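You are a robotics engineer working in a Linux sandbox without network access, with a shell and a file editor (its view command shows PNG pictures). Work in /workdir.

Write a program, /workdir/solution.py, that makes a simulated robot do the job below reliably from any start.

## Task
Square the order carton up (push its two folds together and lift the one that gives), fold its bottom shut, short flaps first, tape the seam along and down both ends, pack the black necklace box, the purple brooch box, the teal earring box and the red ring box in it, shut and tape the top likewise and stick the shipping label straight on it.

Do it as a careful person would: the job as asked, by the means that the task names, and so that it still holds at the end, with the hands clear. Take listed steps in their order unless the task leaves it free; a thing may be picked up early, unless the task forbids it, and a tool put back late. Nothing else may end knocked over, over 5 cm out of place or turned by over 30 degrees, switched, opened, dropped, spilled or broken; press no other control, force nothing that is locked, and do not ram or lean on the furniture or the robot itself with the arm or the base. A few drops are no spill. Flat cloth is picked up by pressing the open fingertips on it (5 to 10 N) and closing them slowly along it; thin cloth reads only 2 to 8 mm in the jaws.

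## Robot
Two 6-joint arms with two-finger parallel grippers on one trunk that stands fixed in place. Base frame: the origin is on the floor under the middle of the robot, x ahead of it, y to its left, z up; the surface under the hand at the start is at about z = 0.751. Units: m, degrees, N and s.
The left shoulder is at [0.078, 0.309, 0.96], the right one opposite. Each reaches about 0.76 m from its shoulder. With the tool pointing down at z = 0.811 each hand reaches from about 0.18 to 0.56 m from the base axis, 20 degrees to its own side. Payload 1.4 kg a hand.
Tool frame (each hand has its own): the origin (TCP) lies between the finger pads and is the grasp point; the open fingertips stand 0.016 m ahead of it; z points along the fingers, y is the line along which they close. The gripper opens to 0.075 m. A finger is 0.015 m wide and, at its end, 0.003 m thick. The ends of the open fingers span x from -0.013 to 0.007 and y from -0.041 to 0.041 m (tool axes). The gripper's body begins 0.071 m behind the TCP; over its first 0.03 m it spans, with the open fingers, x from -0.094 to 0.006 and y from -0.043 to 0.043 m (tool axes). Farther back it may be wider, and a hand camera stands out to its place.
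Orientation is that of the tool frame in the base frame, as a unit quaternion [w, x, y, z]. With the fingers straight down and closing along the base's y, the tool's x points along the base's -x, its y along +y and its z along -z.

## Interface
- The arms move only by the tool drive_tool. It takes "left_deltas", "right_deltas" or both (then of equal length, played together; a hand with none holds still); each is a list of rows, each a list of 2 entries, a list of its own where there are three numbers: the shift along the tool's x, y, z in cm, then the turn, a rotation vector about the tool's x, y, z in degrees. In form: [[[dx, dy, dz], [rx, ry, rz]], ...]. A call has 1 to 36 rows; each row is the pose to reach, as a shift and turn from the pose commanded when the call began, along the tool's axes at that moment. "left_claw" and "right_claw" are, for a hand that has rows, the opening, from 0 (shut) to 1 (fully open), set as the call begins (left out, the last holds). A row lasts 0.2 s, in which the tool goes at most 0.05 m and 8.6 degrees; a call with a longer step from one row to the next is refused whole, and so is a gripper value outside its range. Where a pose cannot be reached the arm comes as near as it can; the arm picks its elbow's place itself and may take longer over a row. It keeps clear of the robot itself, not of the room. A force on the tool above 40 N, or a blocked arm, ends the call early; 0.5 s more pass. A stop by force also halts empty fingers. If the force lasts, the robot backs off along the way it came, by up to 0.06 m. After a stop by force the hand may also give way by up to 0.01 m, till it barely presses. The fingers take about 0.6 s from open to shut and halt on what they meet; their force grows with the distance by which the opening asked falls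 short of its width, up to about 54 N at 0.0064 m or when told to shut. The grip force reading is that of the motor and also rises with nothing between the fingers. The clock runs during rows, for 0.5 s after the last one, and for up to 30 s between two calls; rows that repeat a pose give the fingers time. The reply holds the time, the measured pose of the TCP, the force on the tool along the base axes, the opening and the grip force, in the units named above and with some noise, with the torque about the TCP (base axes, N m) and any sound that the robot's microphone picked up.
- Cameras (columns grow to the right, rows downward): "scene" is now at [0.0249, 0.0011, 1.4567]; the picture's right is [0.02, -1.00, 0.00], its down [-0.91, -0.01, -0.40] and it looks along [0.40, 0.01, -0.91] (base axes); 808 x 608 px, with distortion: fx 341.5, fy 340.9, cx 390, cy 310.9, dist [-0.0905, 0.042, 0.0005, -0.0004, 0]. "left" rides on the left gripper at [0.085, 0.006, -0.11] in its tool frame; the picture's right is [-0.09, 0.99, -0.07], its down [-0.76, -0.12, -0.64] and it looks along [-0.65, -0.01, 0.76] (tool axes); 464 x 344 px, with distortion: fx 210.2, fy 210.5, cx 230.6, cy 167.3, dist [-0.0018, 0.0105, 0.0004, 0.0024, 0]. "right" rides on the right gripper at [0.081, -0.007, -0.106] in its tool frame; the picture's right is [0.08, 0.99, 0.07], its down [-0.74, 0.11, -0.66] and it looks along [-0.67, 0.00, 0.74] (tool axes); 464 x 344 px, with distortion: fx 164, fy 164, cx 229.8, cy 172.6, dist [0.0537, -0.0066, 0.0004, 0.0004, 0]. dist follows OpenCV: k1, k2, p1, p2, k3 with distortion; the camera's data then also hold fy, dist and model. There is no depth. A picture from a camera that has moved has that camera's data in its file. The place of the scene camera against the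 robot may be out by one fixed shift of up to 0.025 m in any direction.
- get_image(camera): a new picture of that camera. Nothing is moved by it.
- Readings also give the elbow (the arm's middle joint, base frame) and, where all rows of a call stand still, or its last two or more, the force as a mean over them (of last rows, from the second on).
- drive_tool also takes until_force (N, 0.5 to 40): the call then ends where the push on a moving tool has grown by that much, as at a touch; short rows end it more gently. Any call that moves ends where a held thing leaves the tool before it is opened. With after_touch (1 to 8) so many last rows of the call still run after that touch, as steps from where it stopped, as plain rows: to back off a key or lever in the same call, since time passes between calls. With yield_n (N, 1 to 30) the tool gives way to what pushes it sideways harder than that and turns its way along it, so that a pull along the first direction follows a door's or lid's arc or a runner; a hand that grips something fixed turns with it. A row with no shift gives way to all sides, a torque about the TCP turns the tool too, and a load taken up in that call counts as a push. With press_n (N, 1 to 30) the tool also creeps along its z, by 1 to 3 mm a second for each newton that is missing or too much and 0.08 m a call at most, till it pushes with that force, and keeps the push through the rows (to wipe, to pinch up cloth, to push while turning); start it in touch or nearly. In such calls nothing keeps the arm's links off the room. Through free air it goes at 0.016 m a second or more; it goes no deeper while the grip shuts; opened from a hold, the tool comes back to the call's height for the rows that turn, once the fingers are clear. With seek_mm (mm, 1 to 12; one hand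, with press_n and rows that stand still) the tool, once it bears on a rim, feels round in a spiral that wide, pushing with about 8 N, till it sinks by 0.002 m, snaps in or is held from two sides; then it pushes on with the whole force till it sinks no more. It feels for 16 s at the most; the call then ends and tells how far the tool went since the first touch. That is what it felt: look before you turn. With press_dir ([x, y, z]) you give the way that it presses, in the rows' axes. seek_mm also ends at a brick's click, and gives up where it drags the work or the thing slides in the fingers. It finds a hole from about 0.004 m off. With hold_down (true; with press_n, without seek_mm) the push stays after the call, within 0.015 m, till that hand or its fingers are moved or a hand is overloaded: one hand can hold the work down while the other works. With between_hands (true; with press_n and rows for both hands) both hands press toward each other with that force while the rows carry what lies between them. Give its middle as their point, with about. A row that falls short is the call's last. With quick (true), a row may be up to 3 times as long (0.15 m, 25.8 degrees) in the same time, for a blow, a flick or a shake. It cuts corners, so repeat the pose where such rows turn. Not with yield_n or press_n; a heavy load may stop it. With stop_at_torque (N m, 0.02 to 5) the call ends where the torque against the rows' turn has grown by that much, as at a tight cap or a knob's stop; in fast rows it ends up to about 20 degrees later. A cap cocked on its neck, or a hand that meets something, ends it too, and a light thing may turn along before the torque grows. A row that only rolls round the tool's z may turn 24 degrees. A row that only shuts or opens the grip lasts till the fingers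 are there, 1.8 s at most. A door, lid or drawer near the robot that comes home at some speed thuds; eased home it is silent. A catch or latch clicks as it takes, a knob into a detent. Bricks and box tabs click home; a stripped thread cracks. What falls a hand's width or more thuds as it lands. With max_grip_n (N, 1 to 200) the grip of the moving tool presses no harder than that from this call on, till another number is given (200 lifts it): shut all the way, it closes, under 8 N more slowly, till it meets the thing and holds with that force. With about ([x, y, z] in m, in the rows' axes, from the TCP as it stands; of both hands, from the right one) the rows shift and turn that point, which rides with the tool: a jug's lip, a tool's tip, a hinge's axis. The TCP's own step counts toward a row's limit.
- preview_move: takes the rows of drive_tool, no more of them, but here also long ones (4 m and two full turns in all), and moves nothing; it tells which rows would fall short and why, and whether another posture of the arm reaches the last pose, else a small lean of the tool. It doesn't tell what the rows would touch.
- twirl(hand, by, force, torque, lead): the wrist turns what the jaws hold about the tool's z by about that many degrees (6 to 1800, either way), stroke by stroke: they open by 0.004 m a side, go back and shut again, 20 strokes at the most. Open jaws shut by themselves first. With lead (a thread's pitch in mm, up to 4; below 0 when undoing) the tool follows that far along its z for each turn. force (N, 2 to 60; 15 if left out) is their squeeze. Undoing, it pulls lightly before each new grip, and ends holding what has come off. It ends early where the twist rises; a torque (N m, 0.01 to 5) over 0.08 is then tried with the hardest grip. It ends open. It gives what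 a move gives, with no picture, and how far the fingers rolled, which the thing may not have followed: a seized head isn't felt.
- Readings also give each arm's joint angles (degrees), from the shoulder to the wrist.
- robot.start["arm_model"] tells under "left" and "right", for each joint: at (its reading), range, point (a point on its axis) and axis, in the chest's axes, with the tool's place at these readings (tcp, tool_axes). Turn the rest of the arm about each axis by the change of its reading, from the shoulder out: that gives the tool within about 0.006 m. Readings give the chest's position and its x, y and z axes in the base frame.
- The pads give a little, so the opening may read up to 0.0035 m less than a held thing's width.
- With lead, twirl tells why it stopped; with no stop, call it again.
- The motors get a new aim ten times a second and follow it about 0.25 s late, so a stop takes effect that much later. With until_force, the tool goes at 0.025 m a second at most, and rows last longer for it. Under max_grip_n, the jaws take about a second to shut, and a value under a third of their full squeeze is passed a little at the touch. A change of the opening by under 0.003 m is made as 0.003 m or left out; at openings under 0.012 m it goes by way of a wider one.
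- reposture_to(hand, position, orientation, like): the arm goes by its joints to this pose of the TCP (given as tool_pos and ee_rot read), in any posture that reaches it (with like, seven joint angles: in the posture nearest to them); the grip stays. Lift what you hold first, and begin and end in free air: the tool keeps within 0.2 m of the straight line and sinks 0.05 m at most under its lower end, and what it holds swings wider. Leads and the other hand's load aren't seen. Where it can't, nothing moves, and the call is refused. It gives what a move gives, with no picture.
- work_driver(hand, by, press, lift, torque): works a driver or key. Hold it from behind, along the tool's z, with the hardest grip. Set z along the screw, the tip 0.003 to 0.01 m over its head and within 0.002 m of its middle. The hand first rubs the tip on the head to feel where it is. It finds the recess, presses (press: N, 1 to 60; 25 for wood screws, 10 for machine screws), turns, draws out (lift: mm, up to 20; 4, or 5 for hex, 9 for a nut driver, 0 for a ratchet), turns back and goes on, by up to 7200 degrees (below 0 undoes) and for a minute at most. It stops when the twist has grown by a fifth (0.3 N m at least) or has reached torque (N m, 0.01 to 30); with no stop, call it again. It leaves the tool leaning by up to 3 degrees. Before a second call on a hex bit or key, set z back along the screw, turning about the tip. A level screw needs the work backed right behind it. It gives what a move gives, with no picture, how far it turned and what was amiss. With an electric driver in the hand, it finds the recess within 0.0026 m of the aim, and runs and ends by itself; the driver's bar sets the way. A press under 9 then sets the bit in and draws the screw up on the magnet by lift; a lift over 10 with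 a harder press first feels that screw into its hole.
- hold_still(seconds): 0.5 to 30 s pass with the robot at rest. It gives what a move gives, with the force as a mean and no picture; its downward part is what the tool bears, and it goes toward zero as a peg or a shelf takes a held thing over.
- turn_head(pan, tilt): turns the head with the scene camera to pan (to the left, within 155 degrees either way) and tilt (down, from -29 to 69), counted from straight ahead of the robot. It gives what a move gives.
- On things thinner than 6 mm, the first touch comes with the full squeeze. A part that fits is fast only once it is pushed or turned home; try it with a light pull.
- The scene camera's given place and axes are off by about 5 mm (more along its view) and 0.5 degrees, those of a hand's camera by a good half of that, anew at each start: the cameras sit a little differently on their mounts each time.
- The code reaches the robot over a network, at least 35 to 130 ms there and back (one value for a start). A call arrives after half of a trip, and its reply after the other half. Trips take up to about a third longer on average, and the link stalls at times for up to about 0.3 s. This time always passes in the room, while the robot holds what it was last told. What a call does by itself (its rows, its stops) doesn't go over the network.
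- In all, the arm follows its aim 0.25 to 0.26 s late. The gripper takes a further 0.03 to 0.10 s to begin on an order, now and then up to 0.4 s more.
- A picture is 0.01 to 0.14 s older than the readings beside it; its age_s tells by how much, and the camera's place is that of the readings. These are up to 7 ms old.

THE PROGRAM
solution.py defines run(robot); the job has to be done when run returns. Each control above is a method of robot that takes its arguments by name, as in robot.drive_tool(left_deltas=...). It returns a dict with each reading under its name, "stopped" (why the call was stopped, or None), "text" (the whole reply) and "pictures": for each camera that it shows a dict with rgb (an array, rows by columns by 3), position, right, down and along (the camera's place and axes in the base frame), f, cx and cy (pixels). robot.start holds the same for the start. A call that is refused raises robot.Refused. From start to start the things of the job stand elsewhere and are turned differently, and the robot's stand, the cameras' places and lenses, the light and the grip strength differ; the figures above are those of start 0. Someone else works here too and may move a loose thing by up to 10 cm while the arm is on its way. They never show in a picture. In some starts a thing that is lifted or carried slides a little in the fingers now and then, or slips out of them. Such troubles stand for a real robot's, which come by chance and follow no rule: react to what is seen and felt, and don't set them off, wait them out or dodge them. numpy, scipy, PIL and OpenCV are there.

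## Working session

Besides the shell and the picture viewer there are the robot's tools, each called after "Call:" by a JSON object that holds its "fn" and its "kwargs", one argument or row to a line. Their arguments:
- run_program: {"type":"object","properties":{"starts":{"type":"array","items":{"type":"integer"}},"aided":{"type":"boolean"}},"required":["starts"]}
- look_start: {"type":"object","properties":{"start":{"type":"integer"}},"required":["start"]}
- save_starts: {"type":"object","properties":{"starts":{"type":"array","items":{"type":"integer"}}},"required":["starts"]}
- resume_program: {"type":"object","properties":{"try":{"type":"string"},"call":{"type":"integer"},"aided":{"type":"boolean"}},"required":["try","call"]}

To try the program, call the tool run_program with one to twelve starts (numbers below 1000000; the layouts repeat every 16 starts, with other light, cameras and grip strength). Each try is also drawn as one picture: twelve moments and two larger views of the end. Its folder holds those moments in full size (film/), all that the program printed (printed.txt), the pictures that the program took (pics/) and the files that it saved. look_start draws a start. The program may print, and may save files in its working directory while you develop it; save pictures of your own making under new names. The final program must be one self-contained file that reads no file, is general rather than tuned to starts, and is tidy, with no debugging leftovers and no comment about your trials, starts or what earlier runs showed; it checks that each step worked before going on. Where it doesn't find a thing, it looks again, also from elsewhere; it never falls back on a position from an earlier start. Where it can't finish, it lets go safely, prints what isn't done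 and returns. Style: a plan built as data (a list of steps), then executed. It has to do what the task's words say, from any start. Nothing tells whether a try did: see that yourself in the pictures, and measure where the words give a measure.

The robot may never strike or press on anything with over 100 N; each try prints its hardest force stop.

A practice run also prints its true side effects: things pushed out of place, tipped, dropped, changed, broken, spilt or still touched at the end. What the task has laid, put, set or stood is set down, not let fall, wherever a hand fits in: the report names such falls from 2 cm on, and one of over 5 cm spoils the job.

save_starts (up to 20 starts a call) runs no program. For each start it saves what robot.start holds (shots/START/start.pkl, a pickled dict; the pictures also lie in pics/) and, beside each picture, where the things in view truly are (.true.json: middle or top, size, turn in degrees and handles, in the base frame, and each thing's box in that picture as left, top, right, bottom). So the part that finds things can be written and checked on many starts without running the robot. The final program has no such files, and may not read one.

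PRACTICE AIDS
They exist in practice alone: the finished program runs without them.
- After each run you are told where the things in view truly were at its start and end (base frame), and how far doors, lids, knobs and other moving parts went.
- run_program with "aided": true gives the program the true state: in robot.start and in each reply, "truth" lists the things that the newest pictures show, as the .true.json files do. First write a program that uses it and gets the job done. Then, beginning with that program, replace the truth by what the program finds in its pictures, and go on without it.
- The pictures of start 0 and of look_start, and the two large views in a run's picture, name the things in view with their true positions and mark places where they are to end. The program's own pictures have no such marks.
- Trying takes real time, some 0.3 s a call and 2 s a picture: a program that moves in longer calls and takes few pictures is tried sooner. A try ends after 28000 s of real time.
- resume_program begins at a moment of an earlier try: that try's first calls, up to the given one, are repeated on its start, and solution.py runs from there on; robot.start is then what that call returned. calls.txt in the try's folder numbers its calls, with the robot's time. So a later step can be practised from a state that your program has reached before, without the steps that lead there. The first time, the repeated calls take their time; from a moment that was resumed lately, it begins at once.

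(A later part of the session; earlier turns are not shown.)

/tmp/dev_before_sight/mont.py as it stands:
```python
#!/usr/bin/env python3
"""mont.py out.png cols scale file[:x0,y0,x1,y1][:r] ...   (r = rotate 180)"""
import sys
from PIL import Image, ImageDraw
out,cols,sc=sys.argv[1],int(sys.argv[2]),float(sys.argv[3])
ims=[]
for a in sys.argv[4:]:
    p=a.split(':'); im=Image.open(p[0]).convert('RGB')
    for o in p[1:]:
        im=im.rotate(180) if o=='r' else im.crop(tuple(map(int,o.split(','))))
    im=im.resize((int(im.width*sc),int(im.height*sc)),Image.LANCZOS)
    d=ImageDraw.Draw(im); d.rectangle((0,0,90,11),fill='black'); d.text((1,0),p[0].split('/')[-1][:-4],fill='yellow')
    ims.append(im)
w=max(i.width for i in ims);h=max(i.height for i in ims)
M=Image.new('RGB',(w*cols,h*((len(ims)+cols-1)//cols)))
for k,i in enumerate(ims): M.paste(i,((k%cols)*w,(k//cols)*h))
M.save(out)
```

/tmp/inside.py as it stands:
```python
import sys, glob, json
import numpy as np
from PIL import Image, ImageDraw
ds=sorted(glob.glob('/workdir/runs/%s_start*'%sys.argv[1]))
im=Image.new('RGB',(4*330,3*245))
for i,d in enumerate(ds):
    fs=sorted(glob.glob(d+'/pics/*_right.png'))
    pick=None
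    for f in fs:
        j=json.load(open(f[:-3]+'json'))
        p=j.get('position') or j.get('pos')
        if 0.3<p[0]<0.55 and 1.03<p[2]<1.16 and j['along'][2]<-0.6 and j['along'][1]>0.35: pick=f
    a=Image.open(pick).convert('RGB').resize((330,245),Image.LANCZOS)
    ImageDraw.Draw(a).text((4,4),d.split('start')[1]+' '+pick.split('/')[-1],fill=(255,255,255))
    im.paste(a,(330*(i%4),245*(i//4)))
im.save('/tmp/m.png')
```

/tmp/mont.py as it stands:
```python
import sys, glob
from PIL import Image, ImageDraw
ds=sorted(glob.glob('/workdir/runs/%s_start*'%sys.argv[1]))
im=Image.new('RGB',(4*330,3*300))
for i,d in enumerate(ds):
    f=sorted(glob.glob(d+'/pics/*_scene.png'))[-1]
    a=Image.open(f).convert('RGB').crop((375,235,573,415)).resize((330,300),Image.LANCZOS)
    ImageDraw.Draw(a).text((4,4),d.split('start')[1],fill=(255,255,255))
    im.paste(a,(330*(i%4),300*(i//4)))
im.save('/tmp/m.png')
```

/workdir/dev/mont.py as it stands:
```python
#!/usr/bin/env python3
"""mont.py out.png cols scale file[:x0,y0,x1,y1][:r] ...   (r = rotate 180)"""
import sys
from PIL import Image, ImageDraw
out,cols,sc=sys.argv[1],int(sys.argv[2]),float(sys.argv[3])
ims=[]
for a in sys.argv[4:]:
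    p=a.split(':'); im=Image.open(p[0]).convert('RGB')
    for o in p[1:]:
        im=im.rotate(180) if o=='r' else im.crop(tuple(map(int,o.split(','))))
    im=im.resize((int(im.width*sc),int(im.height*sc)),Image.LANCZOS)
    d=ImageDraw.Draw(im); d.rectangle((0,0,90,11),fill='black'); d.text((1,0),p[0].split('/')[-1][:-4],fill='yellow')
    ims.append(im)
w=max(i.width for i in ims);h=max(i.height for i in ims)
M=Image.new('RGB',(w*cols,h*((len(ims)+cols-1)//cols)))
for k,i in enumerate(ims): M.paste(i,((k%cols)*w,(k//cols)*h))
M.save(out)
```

View /tmp/m.png

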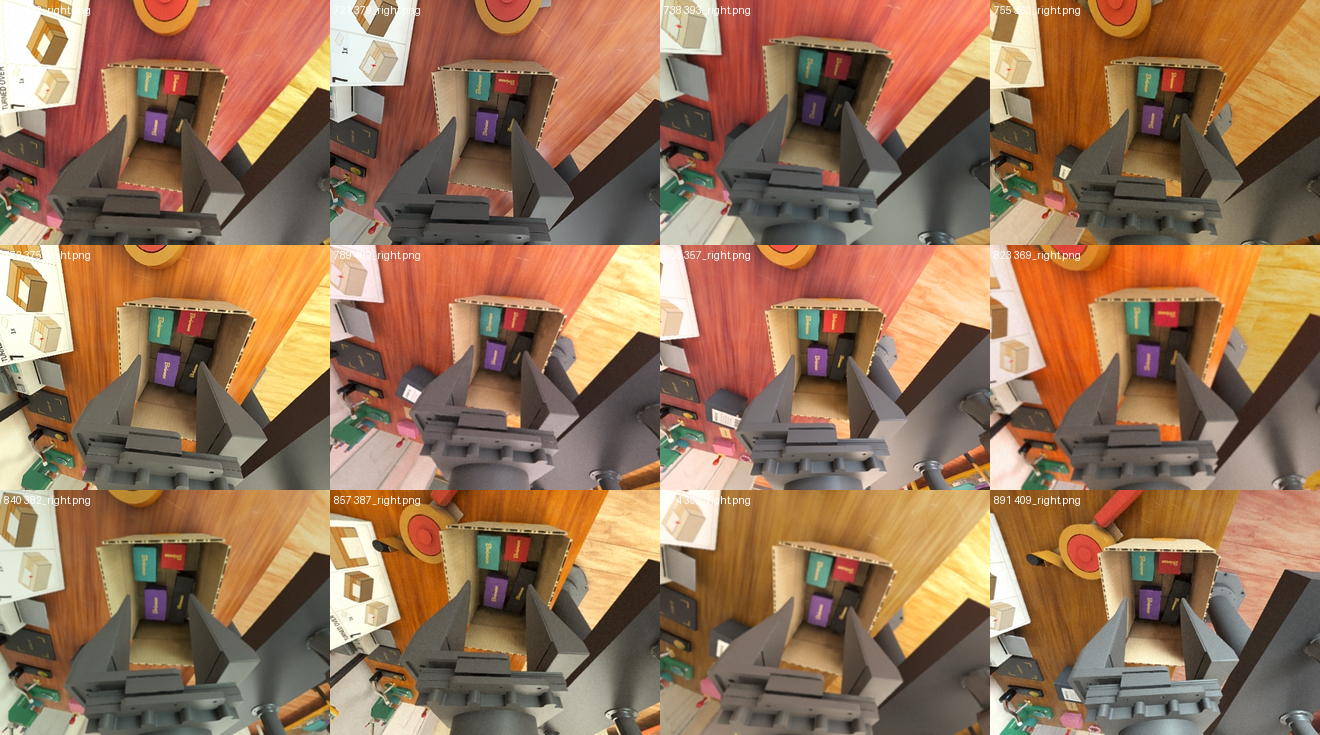

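Call:
{"fn": "run_program", "kwargs": {
  "starts": [908,925,942,959,1100,1117,1134,1151]
}}

```text
start 908: the program ran to its end; ended at 809 s after 496 calls; force stops 0; side effects: none; picture: runs/118_start908/film.png
truly, at the start (base frame, m): black necklace box middle [0.356, 0.255, 0.756], turned -67.0 degrees; order carton inside top [0.46, -0.052, 0.817], turned -98.0 degrees; purple brooch box middle [0.378, 0.132, 0.758], turned -14.0 degrees; teal earring box middle [0.491, 0.148, 0.757], turned -79.0 degrees; red ring box middle [0.484, 0.244, 0.762], turned -101.0 degrees; shipping label middle [0.602, 0.173, 0.817], turned -91.0 degrees; order carton front bottom flap middle [0.419, -0.046, 0.743], turned to 0.0 degrees (shut 90.0, open 0.0); order carton left bottom flap middle [0.426, -0.014, 0.749], turned to 0.0 degrees (shut 90.0, open 0.0); order carton back bottom flap middle [0.4, -0.19, 0.752], turned to 0.0 degrees (shut 90.0, open 0.0); order carton left wall middle [0.506, -0.025, 0.749], turned to 2.0 degrees (shut 90.0, open 0.0); order carton back wall middle [0.483, -0.201, 0.752], turned to 178.0 degrees (shut 90.0, open 0.0); label feeder middle [0.628, 0.172, 0.779], turned -91.0 degrees; order carton left top flap middle [0.587, -0.036, 0.749], turned to 0.0 degrees (shut 90.0, open 0.0); order carton front top flap middle [0.586, -0.068, 0.743], turned to 0.0 degrees (shut 90.0, open 0.0); order carton back top flap middle [0.567, -0.212, 0.752], turned to 0.0 degrees (shut 90.0, open 0.0); order slip middle [0.56, 0.454, 0.742], turned -145.0 degrees
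truly, at the end (base frame, m): order carton middle [0.398, -0.269, 0.791], turned 134.0 degrees; red ring box middle [0.481, -0.274, 0.768], turned 134.0 degrees; shipping label middle [0.431, -0.236, 0.84], turned -136.0 degrees; order carton front top flap middle [0.424, -0.243, 0.838], turned to 90.3 degrees (shut 90.0, open 0.0); order carton left top flap middle [0.496, -0.267, 0.835], turned to 90.0 degrees (shut 90.0, open 0.0); order slip middle [0.56, 0.454, 0.742], turned -145.0 degrees; flower brooch middle [0.552, 0.572, 0.747], turned -175.0 degrees; order carton left wall middle [0.523, -0.292, 0.791], turned to 87.4 degrees (shut 90.0, open 0.0); order carton right top flap middle [0.402, -0.164, 0.835], turned to 90.0 degrees (shut 90.0, open 0.0); order carton back top flap middle [0.474, -0.187, 0.838], turned to 90.3 degrees (shut 90.0, open 0.0); order carton right wall middle [0.375, -0.138, 0.791], turned to 87.4 degrees (shut 90.0, open 0.0); bead bracelet middle [0.564, 0.673, 0.748]
truly, parts that move: order carton front bottom flap turns from 90 (shut) to 0 (open) degrees: 0 at the start, -1.5 to 90.3 on the way, 90.1 at the end; order carton left bottom flap turns from 90 (shut) to 0 (open) degrees: 0 at the start, -0.1 to 164.7 on the way, 89.8 at the end; order carton back bottom flap turns from 90 (shut) to 0 (open) degrees: 0 at the start, -5.6 to 90.3 on the way, 90.1 at the end; order carton left wall turns from 90 (shut) to 0 (open) degrees: 2 at the start, 2 to 135 on the way, 87.4 at the end; order carton back wall turns from 90 (shut) to 0 (open) degrees: 178 at the start, 45 to 178 on the way, 92.6 at the end; order carton left top flap turns from 90 (shut) to 0 (open) degrees: 0 at the start, 0 to 128.5 on the way, 90 at the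 end; order carton front top flap turns from 90 (shut) to 0 (open) degrees: 0 at the start, -0.9 to 90.3 on the way, 90.3 at the end; order carton back top flap turns from 90 (shut) to 0 (open) degrees: 0 at the start, -1.6 to 90.3 on the way, 90.3 at the end
The order is packed, taped and labelled.

start 925: the program ran to its end; ended at 849 s after 497 calls; force stops 0; side effects: none; picture: runs/118_start925/film.png
truly, at the start (base frame, m): order carton middle [0.472, -0.063, 0.75], turned -109.0 degrees; black necklace box middle [0.342, 0.292, 0.762], turned 154.0 degrees; order carton inside top [0.433, -0.049, 0.824], turned -109.0 degrees; purple brooch box middle [0.351, 0.145, 0.764], turned -119.0 degrees; teal earring box middle [0.481, 0.152, 0.763], turned -81.0 degrees; red ring box middle [0.465, 0.256, 0.768], turned -65.0 degrees; shipping label middle [0.593, 0.178, 0.824], turned -82.0 degrees; order carton back bottom flap middle [0.346, -0.173, 0.758], turned to 0.0 degrees (shut 90.0, open 0.0); order carton front bottom flap middle [0.393, -0.036, 0.75], turned to 0.0 degrees (shut 90.0, open 0.0); order carton back wall middle [0.426, -0.2, 0.758], turned to 178.0 degrees (shut 90.0, open 0.0); order carton left bottom flap middle [0.406, -0.006, 0.756], turned to 0.0 degrees (shut 90.0, open 0.0); order carton left wall middle [0.483, -0.032, 0.756], turned to 2.0 degrees (shut 90.0, open 0.0); order carton back top flap middle [0.506, -0.227, 0.758], turned to 0.0 degrees (shut 90.0, open 0.0); order carton front top flap middle [0.552, -0.089, 0.75], turned to 0.0 degrees (shut 90.0, open 0.0); order carton left top flap middle [0.559, -0.057, 0.756], turned to 0.0 degrees (shut 90.0, open 0.0); flower brooch middle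 [0.538, 0.578, 0.753], turned -173.0 degrees
truly, at the end (base frame, m): order carton middle [0.399, -0.269, 0.797], turned 135.0 degrees; red ring box middle [0.489, -0.277, 0.775], turned 134.0 degrees; shipping label middle [0.436, -0.236, 0.846], turned -136.0 degrees; order carton front top flap middle [0.425, -0.243, 0.845], turned to 90.3 degrees (shut 90.0, open 0.0); order slip middle [0.563, 0.461, 0.749], turned -134.0 degrees; flower brooch middle [0.538, 0.578, 0.753], turned -173.0 degrees; order carton left top flap middle [0.498, -0.265, 0.841], turned to 90.0 degrees (shut 90.0, open 0.0); order carton left wall middle [0.524, -0.29, 0.797], turned to 87.4 degrees (shut 90.0, open 0.0); order carton right top flap middle [0.402, -0.163, 0.841], turned to 90.0 degrees (shut 90.0, open 0.0); order carton back top flap middle [0.474, -0.186, 0.845], turned to 90.3 degrees (shut 90.0, open 0.0); bead bracelet middle [0.546, 0.68, 0.755]; order carton right wall middle [0.375, -0.138, 0.797], turned to 87.4 degrees (shut 90.0, open 0.0); red tape gun middle [0.606, -0.409, 0.777], turned 9.0 degrees
truly, parts that move: order carton back bottom flap turns from 90 (shut) to 0 (open) degrees: 0 at the start, -6.6 to 90.3 on the way, 90 at the end; order carton front bottom flap turns from 90 (shut) to 0 (open) degrees: 0 at the start, -1.9 to 90.3 on the way, 90 at the end; order carton back wall turns from 90 (shut) to 0 (open) degrees: 178 at the start, 45 to 178 on the way, 92.6 at the end; order carton left bottom flap turns from 90 (shut) to 0 (open) degrees: 0 at the start, 0 to 163.7 on the way, 89.8 at the end; order carton left wall turns from 90 (shut) to 0 (open) degrees: 2 at the start, 2 to 135 on the way, 87.4 at the end; order carton back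 top flap turns from 90 (shut) to 0 (open) degrees: 0 at the start, -1.8 to 90.3 on the way, 90.3 at the end; order carton front top flap turns from 90 (shut) to 0 (open) degrees: 0 at the start, -0.9 to 90.3 on the way, 90.3 at the end; order carton left top flap turns from 90 (shut) to 0 (open) degrees: 0 at the start, -0.1 to 128.6 on the way, 90 at the end
The order is packed, taped and labelled.

start 942: the program ran to its end; ended at 856 s after 501 calls; force stops 0; side effects: none; picture: runs/118_start942/film.png
truly, at the start (base frame, m): order carton middle [0.487, -0.214, 0.757], turned -106.0 degrees; black necklace box middle [0.437, 0.129, 0.77], turned 14.0 degrees; order carton inside top [0.446, -0.202, 0.831], turned -106.0 degrees; purple brooch box middle [0.405, 0.022, 0.772], turned -95.0 degrees; teal earring box middle [0.542, 0.036, 0.771], turned -88.0 degrees; red ring box middle [0.607, 0.113, 0.776], turned -99.0 degrees; shipping label middle [0.685, -0.004, 0.831], turned -90.0 degrees; order carton back bottom flap middle [0.366, -0.33, 0.766], turned to 0.0 degrees (shut 90.0, open 0.0); order carton front bottom flap middle [0.405, -0.191, 0.757], turned to 0.0 degrees (shut 90.0, open 0.0); order carton left bottom flap middle [0.418, -0.16, 0.763], turned to 0.0 degrees (shut 90.0, open 0.0); order carton back wall middle [0.447, -0.353, 0.766], turned to 178.0 degrees (shut 90.0, open 0.0); order carton left wall middle [0.495, -0.182, 0.763], turned to 2.0 degrees (shut 90.0, open 0.0); order carton back top flap middle [0.529, -0.376, 0.766], turned to 0.0 degrees (shut 90.0, open 0.0); order carton front top flap middle [0.568, -0.236, 0.757], turned to 0.0 degrees (shut 90.0, open 0.0); order carton left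 top flap middle [0.573, -0.204, 0.763], turned to 0.0 degrees (shut 90.0, open 0.0)
truly, at the end (base frame, m): order carton middle [0.412, -0.27, 0.805], turned 134.0 degrees; red ring box middle [0.503, -0.278, 0.782], turned 45.0 degrees; shipping label middle [0.454, -0.237, 0.854], turned -136.0 degrees; order carton front top flap middle [0.438, -0.245, 0.852], turned to 90.3 degrees (shut 90.0, open 0.0); red tape gun middle [0.534, -0.554, 0.785], turned 1.0 degrees; order carton left top flap middle [0.512, -0.268, 0.849], turned to 90.0 degrees (shut 90.0, open 0.0); order carton left wall middle [0.538, -0.293, 0.805], turned to 88.6 degrees (shut 90.0, open 0.0); order carton right top flap middle [0.415, -0.167, 0.849], turned to 90.0 degrees (shut 90.0, open 0.0); order carton back top flap middle [0.489, -0.19, 0.852], turned to 90.3 degrees (shut 90.0, open 0.0); order carton right wall middle [0.389, -0.141, 0.805], turned to 88.6 degrees (shut 90.0, open 0.0)
truly, parts that move: order carton back bottom flap turns from 90 (shut) to 0 (open) degrees: 0 at the start, -10.7 to 90.3 on the way, 90 at the end; order carton front bottom flap turns from 90 (shut) to 0 (open) degrees: 0 at the start, -3 to 90.4 on the way, 90 at the end; order carton left bottom flap turns from 90 (shut) to 0 (open) degrees: 0 at the start, 0 to 163.6 on the way, 89.8 at the end; order carton back wall turns from 90 (shut) to 0 (open) degrees: 178 at the start, 45 to 178 on the way, 91.4 at the end; order carton left wall turns from 90 (shut) to 0 (open) degrees: 2 at the start, 2 to 135 on the way, 88.6 at the end; order carton back top flap turns from 90 (shut) to 0 (open) degrees: 0 at the start, -3.7 to 90.3 on the way, 90.3 at the end; order carton front top flap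 turns from 90 (shut) to 0 (open) degrees: 0 at the start, -0.5 to 90.4 on the way, 90.3 at the end; order carton left top flap turns from 90 (shut) to 0 (open) degrees: 0 at the start, -0.7 to 128.6 on the way, 90 at the end
The order is packed, taped and labelled.

start 959: the program ran to its end; ended at 790 s after 485 calls; force stops 0; side effects: none; picture: runs/118_start959/film.png
truly, at the start (base frame, m): order carton middle [0.456, -0.072, 0.743], turned -88.0 degrees; black necklace box middle [0.349, 0.254, 0.755], turned 80.0 degrees; order carton inside top [0.414, -0.074, 0.817], turned -88.0 degrees; purple brooch box middle [0.334, 0.165, 0.757], turned -141.0 degrees; teal earring box middle [0.449, 0.18, 0.756], turned -123.0 degrees; red ring box middle [0.473, 0.311, 0.761], turned -74.0 degrees; shipping label middle [0.594, 0.181, 0.816], turned -79.0 degrees; order carton left bottom flap middle [0.374, -0.043, 0.749], turned to 0.0 degrees (shut 90.0, open 0.0); order carton front bottom flap middle [0.372, -0.075, 0.743], turned to 0.0 degrees (shut 90.0, open 0.0); order carton left wall middle [0.454, -0.04, 0.749], turned to 2.0 degrees (shut 90.0, open 0.0); order carton back bottom flap middle [0.377, -0.22, 0.751], turned to 0.0 degrees (shut 90.0, open 0.0); order carton back wall middle [0.461, -0.217, 0.751], turned to 178.0 degrees (shut 90.0, open 0.0); order carton left top flap middle [0.535, -0.037, 0.749], turned to 0.0 degrees (shut 90.0, open 0.0); order carton front top flap middle [0.54, -0.069, 0.743], turned to 0.0 degrees (shut 90.0, open 0.0); label feeder middle [0.62, 0.186, 0.779], turned -79.0 degrees; order carton back top flap middle [0.545, -0.214, 0.751], turned to 0.0 degrees (shut 90.0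, open 0.0)
truly, at the end (base frame, m): order carton middle [0.386, -0.266, 0.79], turned 133.0 degrees; red ring box middle [0.475, -0.271, 0.767], turned -47.0 degrees; shipping label middle [0.417, -0.232, 0.839], turned -136.0 degrees; order slip middle [0.536, 0.469, 0.741], turned -84.0 degrees; order carton front top flap middle [0.413, -0.241, 0.837], turned to 90.3 degrees (shut 90.0, open 0.0); flower brooch middle [0.518, 0.578, 0.746], turned -174.0 degrees; order carton left top flap middle [0.485, -0.265, 0.834], turned to 90.0 degrees (shut 90.0, open 0.0); order carton left wall middle [0.511, -0.291, 0.79], turned to 87.5 degrees (shut 90.0, open 0.0); order carton right top flap middle [0.391, -0.162, 0.834], turned to 90.0 degrees (shut 90.0, open 0.0); red tape gun middle [0.557, -0.396, 0.77], turned 45.0 degrees; order carton back top flap middle [0.463, -0.185, 0.837], turned to 90.3 degrees (shut 90.0, open 0.0); bead bracelet middle [0.527, 0.679, 0.747]; hang tag middle [0.662, 0.463, 0.741], turned -79.0 degrees; gift box lid middle [0.648, 0.587, 0.768], turned -171.0 degrees; order carton right wall middle [0.364, -0.136, 0.79], turned to 87.5 degrees (shut 90.0, open 0.0)
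truly, parts that move: order carton left bottom flap turns from 90 (shut) to 0 (open) degrees: 0 at the start, -0.1 to 163.3 on the way, 89.9 at the end; order carton front bottom flap turns from 90 (shut) to 0 (open) degrees: 0 at the start, -2 to 90.4 on the way, 90.1 at the end; order carton left wall turns from 90 (shut) to 0 (open) degrees: 2 at the start, 2 to 135 on the way, 87.5 at the end; order carton back bottom flap turns from 90 (shut) to 0 (open) degrees: 0 at the start, -9.9 to 90.3 on the way, 90.1 at the end; order carton back wall turns from 90 (shut) to 0 (open) degrees: 178 at the start, 45 to 178 on the way, 92.5 at the end; order carton left top flap turns from 90 (shut) to 0 (open) degrees: 0 at the start, -0.6 to 128.5 on the way, 90 at the end; order carton front top flap turns from 90 (shut) to 0 (open) degrees: 0 at the start, -0.8 to 90.3 on the way, 90.3 at the end; order carton back top flap turns from 90 (shut) to 0 (open) degrees: 0 at the start, -2.8 to 90.3 on the way, 90.3 at the end
The order is packed, taped and labelled.

start 1100: the program ran to its end; ended at 848 s after 525 calls; force stops 0; side effects: none; picture: runs/118_start1100/film.png
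truly, at the start (base frame, m): order carton middle [0.502, -0.057, 0.743], turned -98.0 degrees; black necklace box middle [0.356, 0.255, 0.756], turned -67.0 degrees; order carton inside top [0.46, -0.052, 0.817], turned -98.0 degrees; purple brooch box middle [0.378, 0.132, 0.758], turned -14.0 degrees; teal earring box middle [0.491, 0.148, 0.757], turned -79.0 degrees; red ring box middle [0.484, 0.244, 0.762], turned -101.0 degrees; shipping label middle [0.602, 0.173, 0.817], turned -91.0 degrees; order carton back bottom flap middle [0.4, -0.19, 0.752], turned to 0.0 degrees (shut 90.0, open 0.0); order carton front bottom flap middle [0.419, -0.046, 0.743], turned to 0.0 degrees (shut 90.0, open 0.0); order carton left bottom flap middle [0.426, -0.014, 0.749], turned to 0.0 degrees (shut 90.0, open 0.0); order carton back wall middle [0.483, -0.201, 0.752], turned to 178.0 degrees (shut 90.0, open 0.0); order carton left wall middle [0.506, -0.025, 0.749], turned to 2.0 degrees (shut 90.0, open 0.0); flower brooch middle [0.552, 0.572, 0.747], turned -175.0 degrees; order carton back top flap middle [0.567, -0.212, 0.752], turned to 0.0 degrees (shut 90.0, open 0.0); order carton front top flap middle [0.586, -0.068, 0.743], turned to 0.0 degrees (shut 90.0, open 0.0); order carton left top flap middle [0.587, -0.036, 0.749], turned to 0.0 degrees (shut 90.0, open 0.0)
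truly, at the end (base frame, m): order carton middle [0.401, -0.269, 0.791], turned 134.0 degrees; red ring box middle [0.486, -0.276, 0.768], turned 134.0 degrees; shipping label middle [0.439, -0.234, 0.84], turned -136.0 degrees; order carton front top flap middle [0.428, -0.244, 0.838], turned to 90.3 degrees (shut 90.0, open 0.0); order carton left top flap middle [0.5, -0.267, 0.835], turned to 90.0 degrees (shut 90.0, open 0.0); order slip middle [0.56, 0.454, 0.742], turned -145.0 degrees; flower brooch middle [0.552, 0.572, 0.747], turned -175.0 degrees; order carton left wall middle [0.527, -0.292, 0.791], turned to 87.7 degrees (shut 90.0, open 0.0); order carton right top flap middle [0.405, -0.164, 0.835], turned to 90.0 degrees (shut 90.0, open 0.0); order carton back top flap middle [0.477, -0.188, 0.838], turned to 90.3 degrees (shut 90.0, open 0.0); order carton right wall middle [0.379, -0.139, 0.791], turned to 87.7 degrees (shut 90.0, open 0.0); red tape gun middle [0.601, -0.411, 0.771], turned 5.0 degrees; bead bracelet middle [0.564, 0.673, 0.748]
truly, parts that move: order carton back bottom flap turns from 90 (shut) to 0 (open) degrees: 0 at the start, -5.9 to 90.3 on the way, 90.1 at the end; order carton front bottom flap turns from 90 (shut) to 0 (open) degrees: 0 at the start, -0.9 to 90.4 on the way, 90.1 at the end; order carton left bottom flap turns from 90 (shut) to 0 (open) degrees: 0 at the start, 0 to 164.1 on the way, 89.7 at the end; order carton back wall turns from 90 (shut) to 0 (open) degrees: 178 at the start, 45 to 178 on the way, 92.3 at the end; order carton left wall turns from 90 (shut) to 0 (open) degrees: 2 at the start, 2 to 135 on the way, 87.7 at the end; order carton back top flap turns from 90 (shut) to 0 (open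) degrees: 0 at the start, -1.9 to 90.3 on the way, 90.3 at the end; order carton front top flap turns from 90 (shut) to 0 (open) degrees: 0 at the start, -0.6 to 90.3 on the way, 90.3 at the end; order carton left top flap turns from 90 (shut) to 0 (open) degrees: 0 at the start, 0 to 128.5 on the way, 90 at the end
The order is packed, taped and labelled.

start 1117: the program ran to its end; ended at 850 s after 516 calls; force stops 0; side effects: none; picture: runs/118_start1117/film.png
truly, at the start (base frame, m): black necklace box middle [0.342, 0.292, 0.762], turned 154.0 degrees; order carton inside top [0.433, -0.049, 0.824], turned -109.0 degrees; purple brooch box middle [0.351, 0.146, 0.764], turned -119.0 degrees; teal earring box middle [0.481, 0.152, 0.763], turned -81.0 degrees; red ring box middle [0.465, 0.256, 0.768], turned -65.0 degrees; shipping label middle [0.593, 0.178, 0.824], turned -82.0 degrees; order carton back bottom flap middle [0.347, -0.173, 0.758], turned to 0.0 degrees (shut 90.0, open 0.0); order carton front bottom flap middle [0.393, -0.036, 0.75], turned to 0.0 degrees (shut 90.0, open 0.0); order carton left bottom flap middle [0.406, -0.006, 0.756], turned to 0.0 degrees (shut 90.0, open 0.0); order carton back wall middle [0.426, -0.2, 0.758], turned to 178.0 degrees (shut 90.0, open 0.0); order carton left wall middle [0.483, -0.032, 0.756], turned to 2.0 degrees (shut 90.0, open 0.0); label feeder middle [0.619, 0.181, 0.786], turned -82.0 degrees; order carton back top flap middle [0.506, -0.227, 0.758], turned to 0.0 degrees (shut 90.0, open 0.0); order carton front top flap middle [0.552, -0.089, 0.75], turned to 0.0 degrees (shut 90.0, open 0.0); order carton left top flap middle [0.559, -0.057, 0.756],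 turned to 0.0 degrees (shut 90.0, open 0.0); order slip middle [0.563, 0.462, 0.749], turned -134.0 degrees
truly, at the end (base frame, m): order carton middle [0.403, -0.27, 0.797], turned 134.0 degrees; red ring box middle [0.489, -0.275, 0.775], turned 133.0 degrees; shipping label middle [0.443, -0.243, 0.846], turned -136.0 degrees; order carton front top flap middle [0.43, -0.245, 0.844], turned to 90.3 degrees (shut 90.0, open 0.0); order slip middle [0.563, 0.462, 0.749], turned -134.0 degrees; flower brooch middle [0.537, 0.578, 0.753], turned -173.0 degrees; order carton left top flap middle [0.502, -0.268, 0.841], turned to 90.0 degrees (shut 90.0, open 0.0); order carton left wall middle [0.529, -0.293, 0.797], turned to 87.4 degrees (shut 90.0, open 0.0); order carton right top flap middle [0.407, -0.165, 0.841], turned to 90.0 degrees (shut 90.0, open 0.0); order carton back top flap middle [0.479, -0.188, 0.845], turned to 90.3 degrees (shut 90.0, open 0.0); bead bracelet middle [0.546, 0.68, 0.755]; order carton right wall middle [0.38, -0.14, 0.797], turned to 87.4 degrees (shut 90.0, open 0.0)
truly, parts that move: order carton back bottom flap turns from 90 (shut) to 0 (open) degrees: 0 at the start, -6.8 to 90.3 on the way, 90.1 at the end; order carton front bottom flap turns from 90 (shut) to 0 (open) degrees: 0 at the start, -1.1 to 90.4 on the way, 90.1 at the end; order carton left bottom flap turns from 90 (shut) to 0 (open) degrees: 0 at the start, -1.3 to 165.2 on the way, 89.7 at the end; order carton back wall turns from 90 (shut) to 0 (open) degrees: 178 at the start, 45 to 178 on the way, 92.6 at the end; order carton left wall turns from 90 (shut) to 0 (open) degrees: 2 at the start, 2 to 135 on the way, 87.4 at the end; order carton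 back top flap turns from 90 (shut) to 0 (open) degrees: 0 at the start, -2.9 to 90.3 on the way, 90.3 at the end; order carton front top flap turns from 90 (shut) to 0 (open) degrees: 0 at the start, -1.2 to 90.3 on the way, 90.3 at the end; order carton left top flap turns from 90 (shut) to 0 (open) degrees: 0 at the start, -0.1 to 128.6 on the way, 90 at the end
The order is packed, taped and labelled.

start 1134: the program ran to its end; ended at 886 s after 527 calls; force stops 0; side effects: none; picture: runs/118_start1134/film.png
truly, at the start (base frame, m): order carton middle [0.486, -0.214, 0.757], turned -106.0 degrees; black necklace box middle [0.437, 0.129, 0.77], turned 14.0 degrees; order carton inside top [0.446, -0.202, 0.831], turned -106.0 degrees; purple brooch box middle [0.405, 0.022, 0.772], turned -95.0 degrees; teal earring box middle [0.542, 0.036, 0.771], turned -88.0 degrees; red ring box middle [0.607, 0.113, 0.776], turned -99.0 degrees; shipping label middle [0.685, -0.004, 0.831], turned -90.0 degrees; order carton back bottom flap middle [0.366, -0.331, 0.766], turned to 0.0 degrees (shut 90.0, open 0.0); order carton front bottom flap middle [0.405, -0.191, 0.757], turned to 0.0 degrees (shut 90.0, open 0.0); order carton left bottom flap middle [0.417, -0.161, 0.763], turned to 0.0 degrees (shut 90.0, open 0.0); order carton back wall middle [0.447, -0.353, 0.766], turned to 178.0 degrees (shut 90.0, open 0.0); order carton left wall middle [0.495, -0.182, 0.763], turned to 2.0 degrees (shut 90.0, open 0.0); order carton back top flap middle [0.528, -0.376, 0.766], turned to 0.0 degrees (shut 90.0, open 0.0); order carton front top flap middle [0.568, -0.236, 0.757], turned to 0.0 degrees (shut 90.0, open 0.0); order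 carton left top flap middle [0.573, -0.204, 0.763], turned to 0.0 degrees (shut 90.0, open 0.0); red tape gun middle [0.538, -0.57, 0.785], turned 0.0 degrees
truly, at the end (base frame, m): order carton middle [0.413, -0.271, 0.805], turned 133.0 degrees; red ring box middle [0.499, -0.279, 0.782], turned 134.0 degrees; shipping label middle [0.454, -0.242, 0.854], turned -135.0 degrees; order carton front top flap middle [0.44, -0.246, 0.852], turned to 90.3 degrees (shut 90.0, open 0.0); red tape gun middle [0.533, -0.566, 0.785], turned 0.0 degrees; order carton left top flap middle [0.512, -0.27, 0.849], turned to 90.0 degrees (shut 90.0, open 0.0); order carton left wall middle [0.538, -0.295, 0.805], turned to 87.3 degrees (shut 90.0, open 0.0); order carton right top flap middle [0.418, -0.166, 0.849], turned to 90.0 degrees (shut 90.0, open 0.0); order carton back top flap middle [0.49, -0.19, 0.852], turned to 90.3 degrees (shut 90.0, open 0.0); order carton right wall middle [0.392, -0.141, 0.805], turned to 87.3 degrees (shut 90.0, open 0.0)
truly, parts that move: order carton back bottom flap turns from 90 (shut) to 0 (open) degrees: 0 at the start, -14.8 to 90.3 on the way, 90 at the end; order carton front bottom flap turns from 90 (shut) to 0 (open) degrees: 0 at the start, -0.8 to 90.4 on the way, 90 at the end; order carton left bottom flap turns from 90 (shut) to 0 (open) degrees: 0 at the start, -0.1 to 162.1 on the way, 89.8 at the end; order carton back wall turns from 90 (shut) to 0 (open) degrees: 178 at the start, 45 to 178 on the way, 92.7 at the end; order carton left wall turns from 90 (shut) to 0 (open) degrees: 2 at the start, 2 to 135 on the way, 87.3 at the end; order carton back top flap turns from 90 (shut) to 0 (open) degrees: 0 at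 the start, -2.9 to 90.3 on the way, 90.3 at the end; order carton front top flap turns from 90 (shut) to 0 (open) degrees: 0 at the start, -3.1 to 90.4 on the way, 90.3 at the end; order carton left top flap turns from 90 (shut) to 0 (open) degrees: 0 at the start, -0.6 to 128.6 on the way, 90 at the end
The order is packed, taped and labelled.

start 1151: the program ran to its end; ended at 789 s after 487 calls; force stops 0; side effects: none; picture: runs/118_start1151/film.png
truly, at the start (base frame, m): order carton middle [0.456, -0.072, 0.743], turned -88.0 degrees; black necklace box middle [0.349, 0.254, 0.755], turned 80.0 degrees; order carton inside top [0.414, -0.074, 0.817], turned -88.0 degrees; purple brooch box middle [0.334, 0.165, 0.757], turned -141.0 degrees; teal earring box middle [0.449, 0.18, 0.756], turned -123.0 degrees; red ring box middle [0.473, 0.311, 0.761], turned -74.0 degrees; shipping label middle [0.594, 0.181, 0.816], turned -79.0 degrees; order carton left bottom flap middle [0.374, -0.043, 0.749], turned to 0.0 degrees (shut 90.0, open 0.0); order carton front bottom flap middle [0.372, -0.075, 0.743], turned to 0.0 degrees (shut 90.0, open 0.0); order carton left wall middle [0.454, -0.04, 0.749], turned to 2.0 degrees (shut 90.0, open 0.0); order carton back bottom flap middle [0.377, -0.22, 0.751], turned to 0.0 degrees (shut 90.0, open 0.0); label feeder middle [0.62, 0.186, 0.779], turned -79.0 degrees; order carton back wall middle [0.461, -0.217, 0.751], turned to 178.0 degrees (shut 90.0, open 0.0); order carton left top flap middle [0.535, -0.037, 0.749], turned to 0.0 degrees (shut 90.0, open 0.0); order carton front top flap middle [0.54, -0.069, 0.743], turned to 0.0 degrees (shut 90.0, open 0.0); order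 carton back top flap middle [0.545, -0.214, 0.751], turned to 0.0 degrees (shut 90.0, open 0.0)
truly, at the end (base frame, m): order carton middle [0.4, -0.268, 0.79], turned 134.0 degrees; red ring box middle [0.487, -0.274, 0.767], turned -45.0 degrees; shipping label middle [0.433, -0.236, 0.839], turned -136.0 degrees; order slip middle [0.536, 0.469, 0.741], turned -84.0 degrees; order carton front top flap middle [0.426, -0.242, 0.837], turned to 90.3 degrees (shut 90.0, open 0.0); flower brooch middle [0.518, 0.578, 0.746], turned -174.0 degrees; order carton left top flap middle [0.498, -0.266, 0.834], turned to 90.0 degrees (shut 90.0, open 0.0); order carton left wall middle [0.525, -0.291, 0.79], turned to 87.3 degrees (shut 90.0, open 0.0); red tape gun middle [0.543, -0.387, 0.77], turned 27.0 degrees; order carton right top flap middle [0.404, -0.162, 0.834], turned to 90.0 degrees (shut 90.0, open 0.0); order carton back top flap middle [0.476, -0.186, 0.837], turned to 90.3 degrees (shut 90.0, open 0.0); bead bracelet middle [0.527, 0.679, 0.747]; gift box lid middle [0.648, 0.587, 0.768], turned -171.0 degrees; hang tag middle [0.662, 0.463, 0.741], turned -79.0 degrees; order carton right wall middle [0.378, -0.137, 0.79], turned to 87.3 degrees (shut 90.0, open 0.0)
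truly, parts that move: order carton left bottom flap turns from 90 (shut) to 0 (open) degrees: 0 at the start, 0 to 165.3 on the way, 89.9 at the end; order carton front bottom flap turns from 90 (shut) to 0 (open) degrees: 0 at the start, -4.2 to 90.4 on the way, 90.1 at the end; order carton left wall turns from 90 (shut) to 0 (open) degrees: 2 at the start, 2 to 135 on the way, 87.3 at the end; order carton back bottom flap turns from 90 (shut) to 0 (open) degrees: 0 at the start, -7.5 to 90.3 on the way, 90.1 at the end; order carton back wall turns from 90 (shut) to 0 (open) degrees: 178 at the start, 45 to 178 on the way, 92.7 at the end; order carton left top flap turns from 90 (shut) to 0 (open) degrees: 0 at the start, -0.3 to 128.5 on the way, 90 at the end; order carton front top flap turns from 90 (shut) to 0 (open) degrees: 0 at the start, -0.7 to 90.3 on the way, 90.3 at the end; order carton back top flap turns from 90 (shut) to 0 (open) degrees: 0 at the start, -3.4 to 90.3 on the way, 90.3 at the end
The order is packed, taped and labelled.
```

```bash
cd /workdir && python3 /tmp/mont.py 118 && cp /tmp/m.png /tmp/a.png && python3 /tmp/inside.py 118 && python3 - <<'EOP'
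from PIL import Image
a=Image.open('/tmp/a.png').crop((0,0,1320,600)); b=Image.open('/tmp/m.png').crop((0,0,1320,490))
m=Image.new('RGB',(1320,1090)); m.paste(a,(0,0)); m.paste(b,(0,600)); m.save('/tmp/v.png')
EOP
for d in runs/117_* runs/118_*; do echo "$d retries at: $(grep hold_still $d/calls.txt | cut -c1-22 | tr '\n' ';')"; done; tail -2 runs/118_start1134/calls.txt | cut -c1-100; cmp solution.py dev/final_117.txt && echo same
```

```text
runs/117_start704 retries at: 3 4.3 s hold_still;7 7.5 s hold_still;11 10.1 s hold_still;15 12.9 s hold_still;19 15.5 s hold_still;23 18.9 s hold_still;27 21.7 s hold_still;31 24.6 s hold_still;35 27.6 s hold_still;
runs/117_start721 retries at: 3 4.4 s hold_still;7 7.6 s hold_still;11 10.3 s hold_still;15 13.2 s hold_still;19 15.9 s hold_still;23 19.4 s hold_still;27 22.1 s hold_still;31 24.9 s hold_still;35 28.1 s hold_still;
runs/117_start738 retries at: 3 3.7 s hold_still;7 6.4 s hold_still;11 8.7 s hold_still;15 11.2 s hold_still;19 13.5 s hold_still;23 16.6 s hold_still;27 19.0 s hold_still;31 21.3 s hold_still;35 24.0 s hold_still;
runs/117_start755 retries at: 3 3.5 s hold_still;7 6.4 s hold_still;11 8.9 s hold_still;15 11.6 s hold_still;19 14.2 s hold_still;23 17.5 s hold_still;27 20.0 s hold_still;31 22.7 s hold_still;35 25.7 s hold_still;
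runs/117_start772 retries at: 3 4.4 s hold_still;7 7.3 s hold_still;11 9.9 s hold_still;15 12.7 s hold_still;19 15.2 s hold_still;23 18.7 s hold_still;27 21.2 s hold_still;31 23.7 s hold_still;35 26.8 s hold_still;
runs/117_start789 retries at: 3 4.0 s hold_still;7 6.9 s hold_still;11 9.3 s hold_still;15 12.2 s hold_still;19 14.6 s hold_still;23 17.9 s hold_still;27 20.5 s hold_still;31 23.0 s hold_still;35 26.1 s hold_still;343 577.0 s hold_still;
runs/117_start806 retries at: 3 4.3 s hold_still;7 7.6 s hold_still;11 10.5 s hold_still;15 13.3 s hold_still;19 16.0 s hold_still;23 19.4 s hold_still;27 22.1 s hold_still;31 24.7 s hold_still;35 27.8 s hold_still;
runs/117_start823 retries at: 3 4.4 s hold_still;7 7.5 s hold_still;11 10.0 s hold_still;15 12.8 s hold_still;19 15.3 s hold_still;23 18.7 s hold_still;27 21.2 s hold_still;31 23.8 s hold_still;35 26.9 s hold_still;
runs/117_start840 retries at: 3 4.5 s hold_still;7 7.6 s hold_still;11 10.2 s hold_still;15 13.1 s hold_still;19 15.7 s hold_still;23 19.1 s hold_still;27 21.7 s hold_still;31 24.4 s hold_still;35 27.4 s hold_still;
runs/117_start857 retries at: 3 4.8 s hold_still;7 7.8 s hold_still;11 10.2 s hold_still;15 12.9 s hold_still;19 15.4 s hold_still;23 18.9 s hold_still;27 21.4 s hold_still;31 24.0 s hold_still;35 26.9 s hold_still;332 547.8 s hold_still;
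runs/117_start874 retries at: 3 3.9 s hold_still;7 6.7 s hold_still;11 9.0 s hold_still;15 11.5 s hold_still;19 13.8 s hold_still;23 16.9 s hold_still;27 19.2 s hold_still;31 21.8 s hold_still;35 24.5 s hold_still;250 419.0 s hold_still;
runs/117_start891 retries at: 3 3.8 s hold_still;7 6.7 s hold_still;11 9.3 s hold_still;15 12.1 s hold_still;19 14.6 s hold_still;23 18.1 s hold_still;27 20.6 s hold_still;31 23.2 s hold_still;35 26.3 s hold_still;78 112.6 s hold_still;
runs/118_start1100 retries at: 3 4.8 s hold_still;7 7.5 s hold_still;11 10.0 s hold_still;15 12.5 s hold_still;19 14.8 s hold_still;23 18.0 s hold_still;27 20.3 s hold_still;31 22.6 s hold_still;35 25.4 s hold_still;266 417.1 s hold_still;293 456.8 s hold_still;
runs/118_start1117 retries at: 3 4.0 s hold_still;7 6.9 s hold_still;11 9.2 s hold_still;15 11.7 s hold_still;19 14.1 s hold_still;23 17.2 s hold_still;27 19.6 s hold_still;31 22.0 s hold_still;35 24.7 s hold_still;283 457.5 s hold_still;
runs/118_start1134 retries at: 3 4.3 s hold_still;7 7.3 s hold_still;11 10.1 s hold_still;15 12.8 s hold_still;19 15.4 s hold_still;23 19.1 s hold_still;27 21.8 s hold_still;31 24.4 s hold_still;35 27.5 s hold_still;322 535.8 s hold_still;335 553.0 s hold_still;
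runs/118_start1151 retries at: 3 4.0 s hold_still;7 6.7 s hold_still;11 9.0 s hold_still;15 11.5 s hold_still;19 13.8 s hold_still;23 17.0 s hold_still;27 19.3 s hold_still;31 21.6 s hold_still;35 24.3 s hold_still;
runs/118_start908 retries at: 3 4.0 s hold_still;7 6.7 s hold_still;11 9.0 s hold_still;15 11.5 s hold_still;19 13.9 s hold_still;23 17.1 s hold_still;27 19.4 s hold_still;31 21.7 s hold_still;35 24.5 s hold_still;
runs/118_start925 retries at: 3 5.0 s hold_still;7 8.0 s hold_still;11 10.6 s hold_still;15 13.4 s hold_still;19 16.2 s hold_still;23 19.7 s hold_still;27 22.3 s hold_still;31 25.0 s hold_still;35 28.1 s hold_still;
runs/118_start942 retries at: 3 4.4 s hold_still;7 7.5 s hold_still;11 10.0 s hold_still;15 12.8 s hold_still;19 15.5 s hold_still;23 19.1 s hold_still;27 21.7 s hold_still;31 24.5 s hold_still;35 27.5 s hold_still;177 280.4 s hold_still;
runs/118_start959 retries at: 3 3.9 s hold_still;7 6.6 s hold_still;11 8.9 s hold_still;15 11.4 s hold_still;19 13.7 s hold_still;23 16.9 s hold_still;27 19.6 s hold_still;31 22.1 s hold_still;35 24.8 s hold_still;
526 886.2 s drive_tool
527 886.3 s get_image
same
```

View /tmp/v.png

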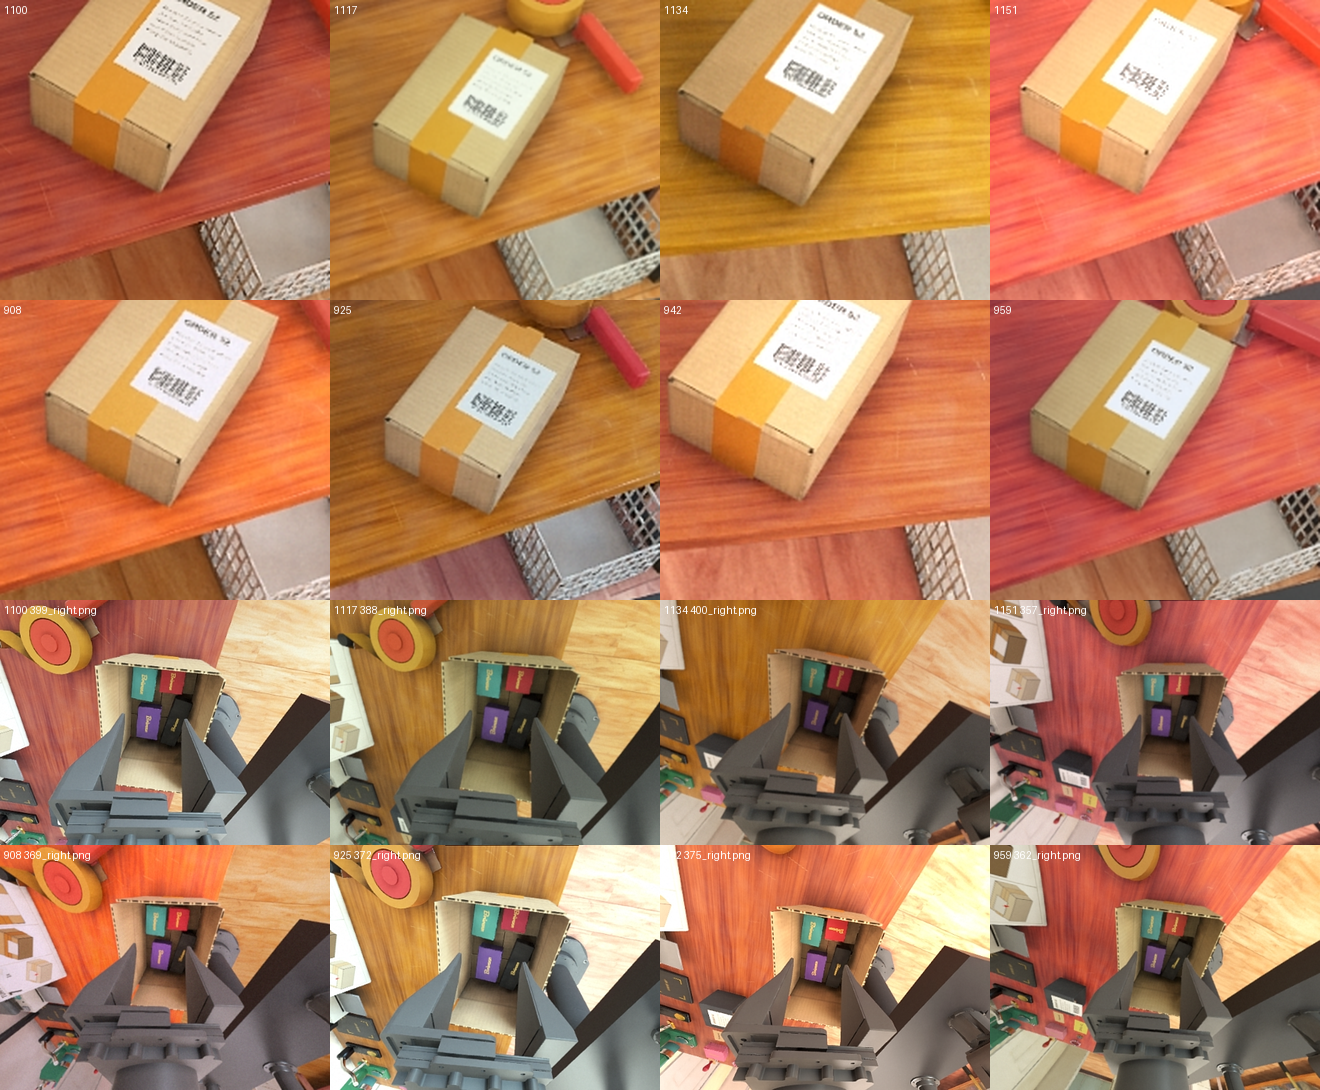

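```bash
cd /workdir && python3 - <<'EOP'
import glob, re
from PIL import Image, ImageDraw
cases=[]
for d in sorted(glob.glob('runs/117_*')+glob.glob('runs/118_*')):
    L=[l.split() for l in open(d+'/calls.txt') if l[0].isdigit()]
    for l in L:
        if l[3]=='hold_still' and int(l[0])>40: cases.append((d,int(l[0]),L))
m=Image.new('RGB',(4*350,5*225))
for i,(d,n,L) in enumerate(cases):
    fs={int(f.split('/')[-1][:3]):f for f in glob.glob(d+'/pics/*_scene.png')}
    allp={int(f.split('/')[-1][:3]):f.split('_')[-1][0] for f in glob.glob(d+'/pics/*.png')}
    a=max(k for k in fs if k<n); b=min(k for k in fs if k>n)
    print(d[-9:], n, ' '.join('%s:%s'%(l[1], allp.get(int(l[0]), l[3][0].upper())) for l in L if n-9<=int(l[0])<=n+8))
    for j,k in enumerate((a,b)):
        im=Image.open(fs[k]).convert('RGB').crop((200,150,620,420)).resize((350,225),Image.LANCZOS)
        ImageDraw.Draw(im).text((4,210),'%s #%d (retry at %d)'%(d.split('start')[1],k,n),fill=(255,255,255))
        m.paste(im,(350*(2*(i%2)+j),225*(i//2)))
m.save('/tmp/v.png')
EOP
```

```text
_start789 343 563.9:G 564.8:G 568.2:D 568.5:G 570.2:s 572.4:D 574.3:D 575.1:R 575.9:R 577.0:r 578.2:D 579.6:s 580.8:s 583.8:D 583.9:r 585.0:G 585.3:G 586.5:G
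_start857 332 530.0:D 531.0:D 531.9:D 535.4:D 535.5:s 539.4:D 539.5:r 541.3:D 546.7:D 547.8:H 548.9:D 549.9:s 551.1:D 554.9:D 555.0:G 556.2:G 556.5:G 560.0:D
_start874 250 403.3:s 404.5:s 410.6:D 410.6:G 412.3:s 414.7:D 416.4:D 417.2:R 417.9:R 419.0:H 420.1:D 421.1:D 422.5:D 427.5:D 427.6:G 429.0:G 429.4:G 430.9:G
_start891 78 92.1:s 93.6:D 95.0:D 97.9:D 103.2:s 104.4:D 107.9:D 110.2:D 110.3:G 112.6:H 112.7:G 114.7:G 126.3:D 126.4:G 129.6:D 130.8:D 134.1:D 134.2:G
start1100 266 402.8:D 403.8:D 405.4:s 405.4:G 406.5:r 409.1:D 409.1:G 410.9:D 416.0:D 417.1:s 418.2:D 419.1:D 420.3:D 422.7:D 422.8:G 424.2:G 424.5:G 426.0:G
start1100 293 443.8:D 443.8:G 447.9:D 447.9:G 449.6:D 452.0:s 454.2:s 455.0:R 455.7:l 456.8:H 457.9:D 458.9:D 460.0:D 463.5:D 463.6:G 464.9:G 465.2:s 466.6:s
start1117 283 440.3:D 441.2:D 442.2:D 445.4:D 445.4:G 449.6:D 449.6:G 451.3:D 456.5:D 457.5:H 458.7:r 459.6:D 460.8:s 464.7:D 464.8:s 466.2:G 466.5:G 468.1:G
start1134 322 523.7:D 523.8:r 526.4:D 526.6:s 527.5:s 530.5:D 530.7:l 532.4:D 534.7:D 535.8:H 537.0:D 538.0:D 539.2:D 541.9:D 542.0:G 543.2:s 543.5:G 544.6:r
start1134 335 541.9:D 542.0:G 543.2:s 543.5:G 544.6:r 548.0:D 548.2:G 549.9:D 551.9:D 553.0:s 554.2:D 555.3:D 556.5:D 559.6:D 559.7:G 560.8:G 561.1:G 562.3:G
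_start942 177 265.3:D 267.4:D 269.0:D 270.4:r 272.9:D 275.1:D 276.6:D 278.0:D 279.3:D 280.4:H 281.7:D 282.9:r 284.1:D 285.1:D 286.5:D 286.6:G 297.8:D 299.2:D
```

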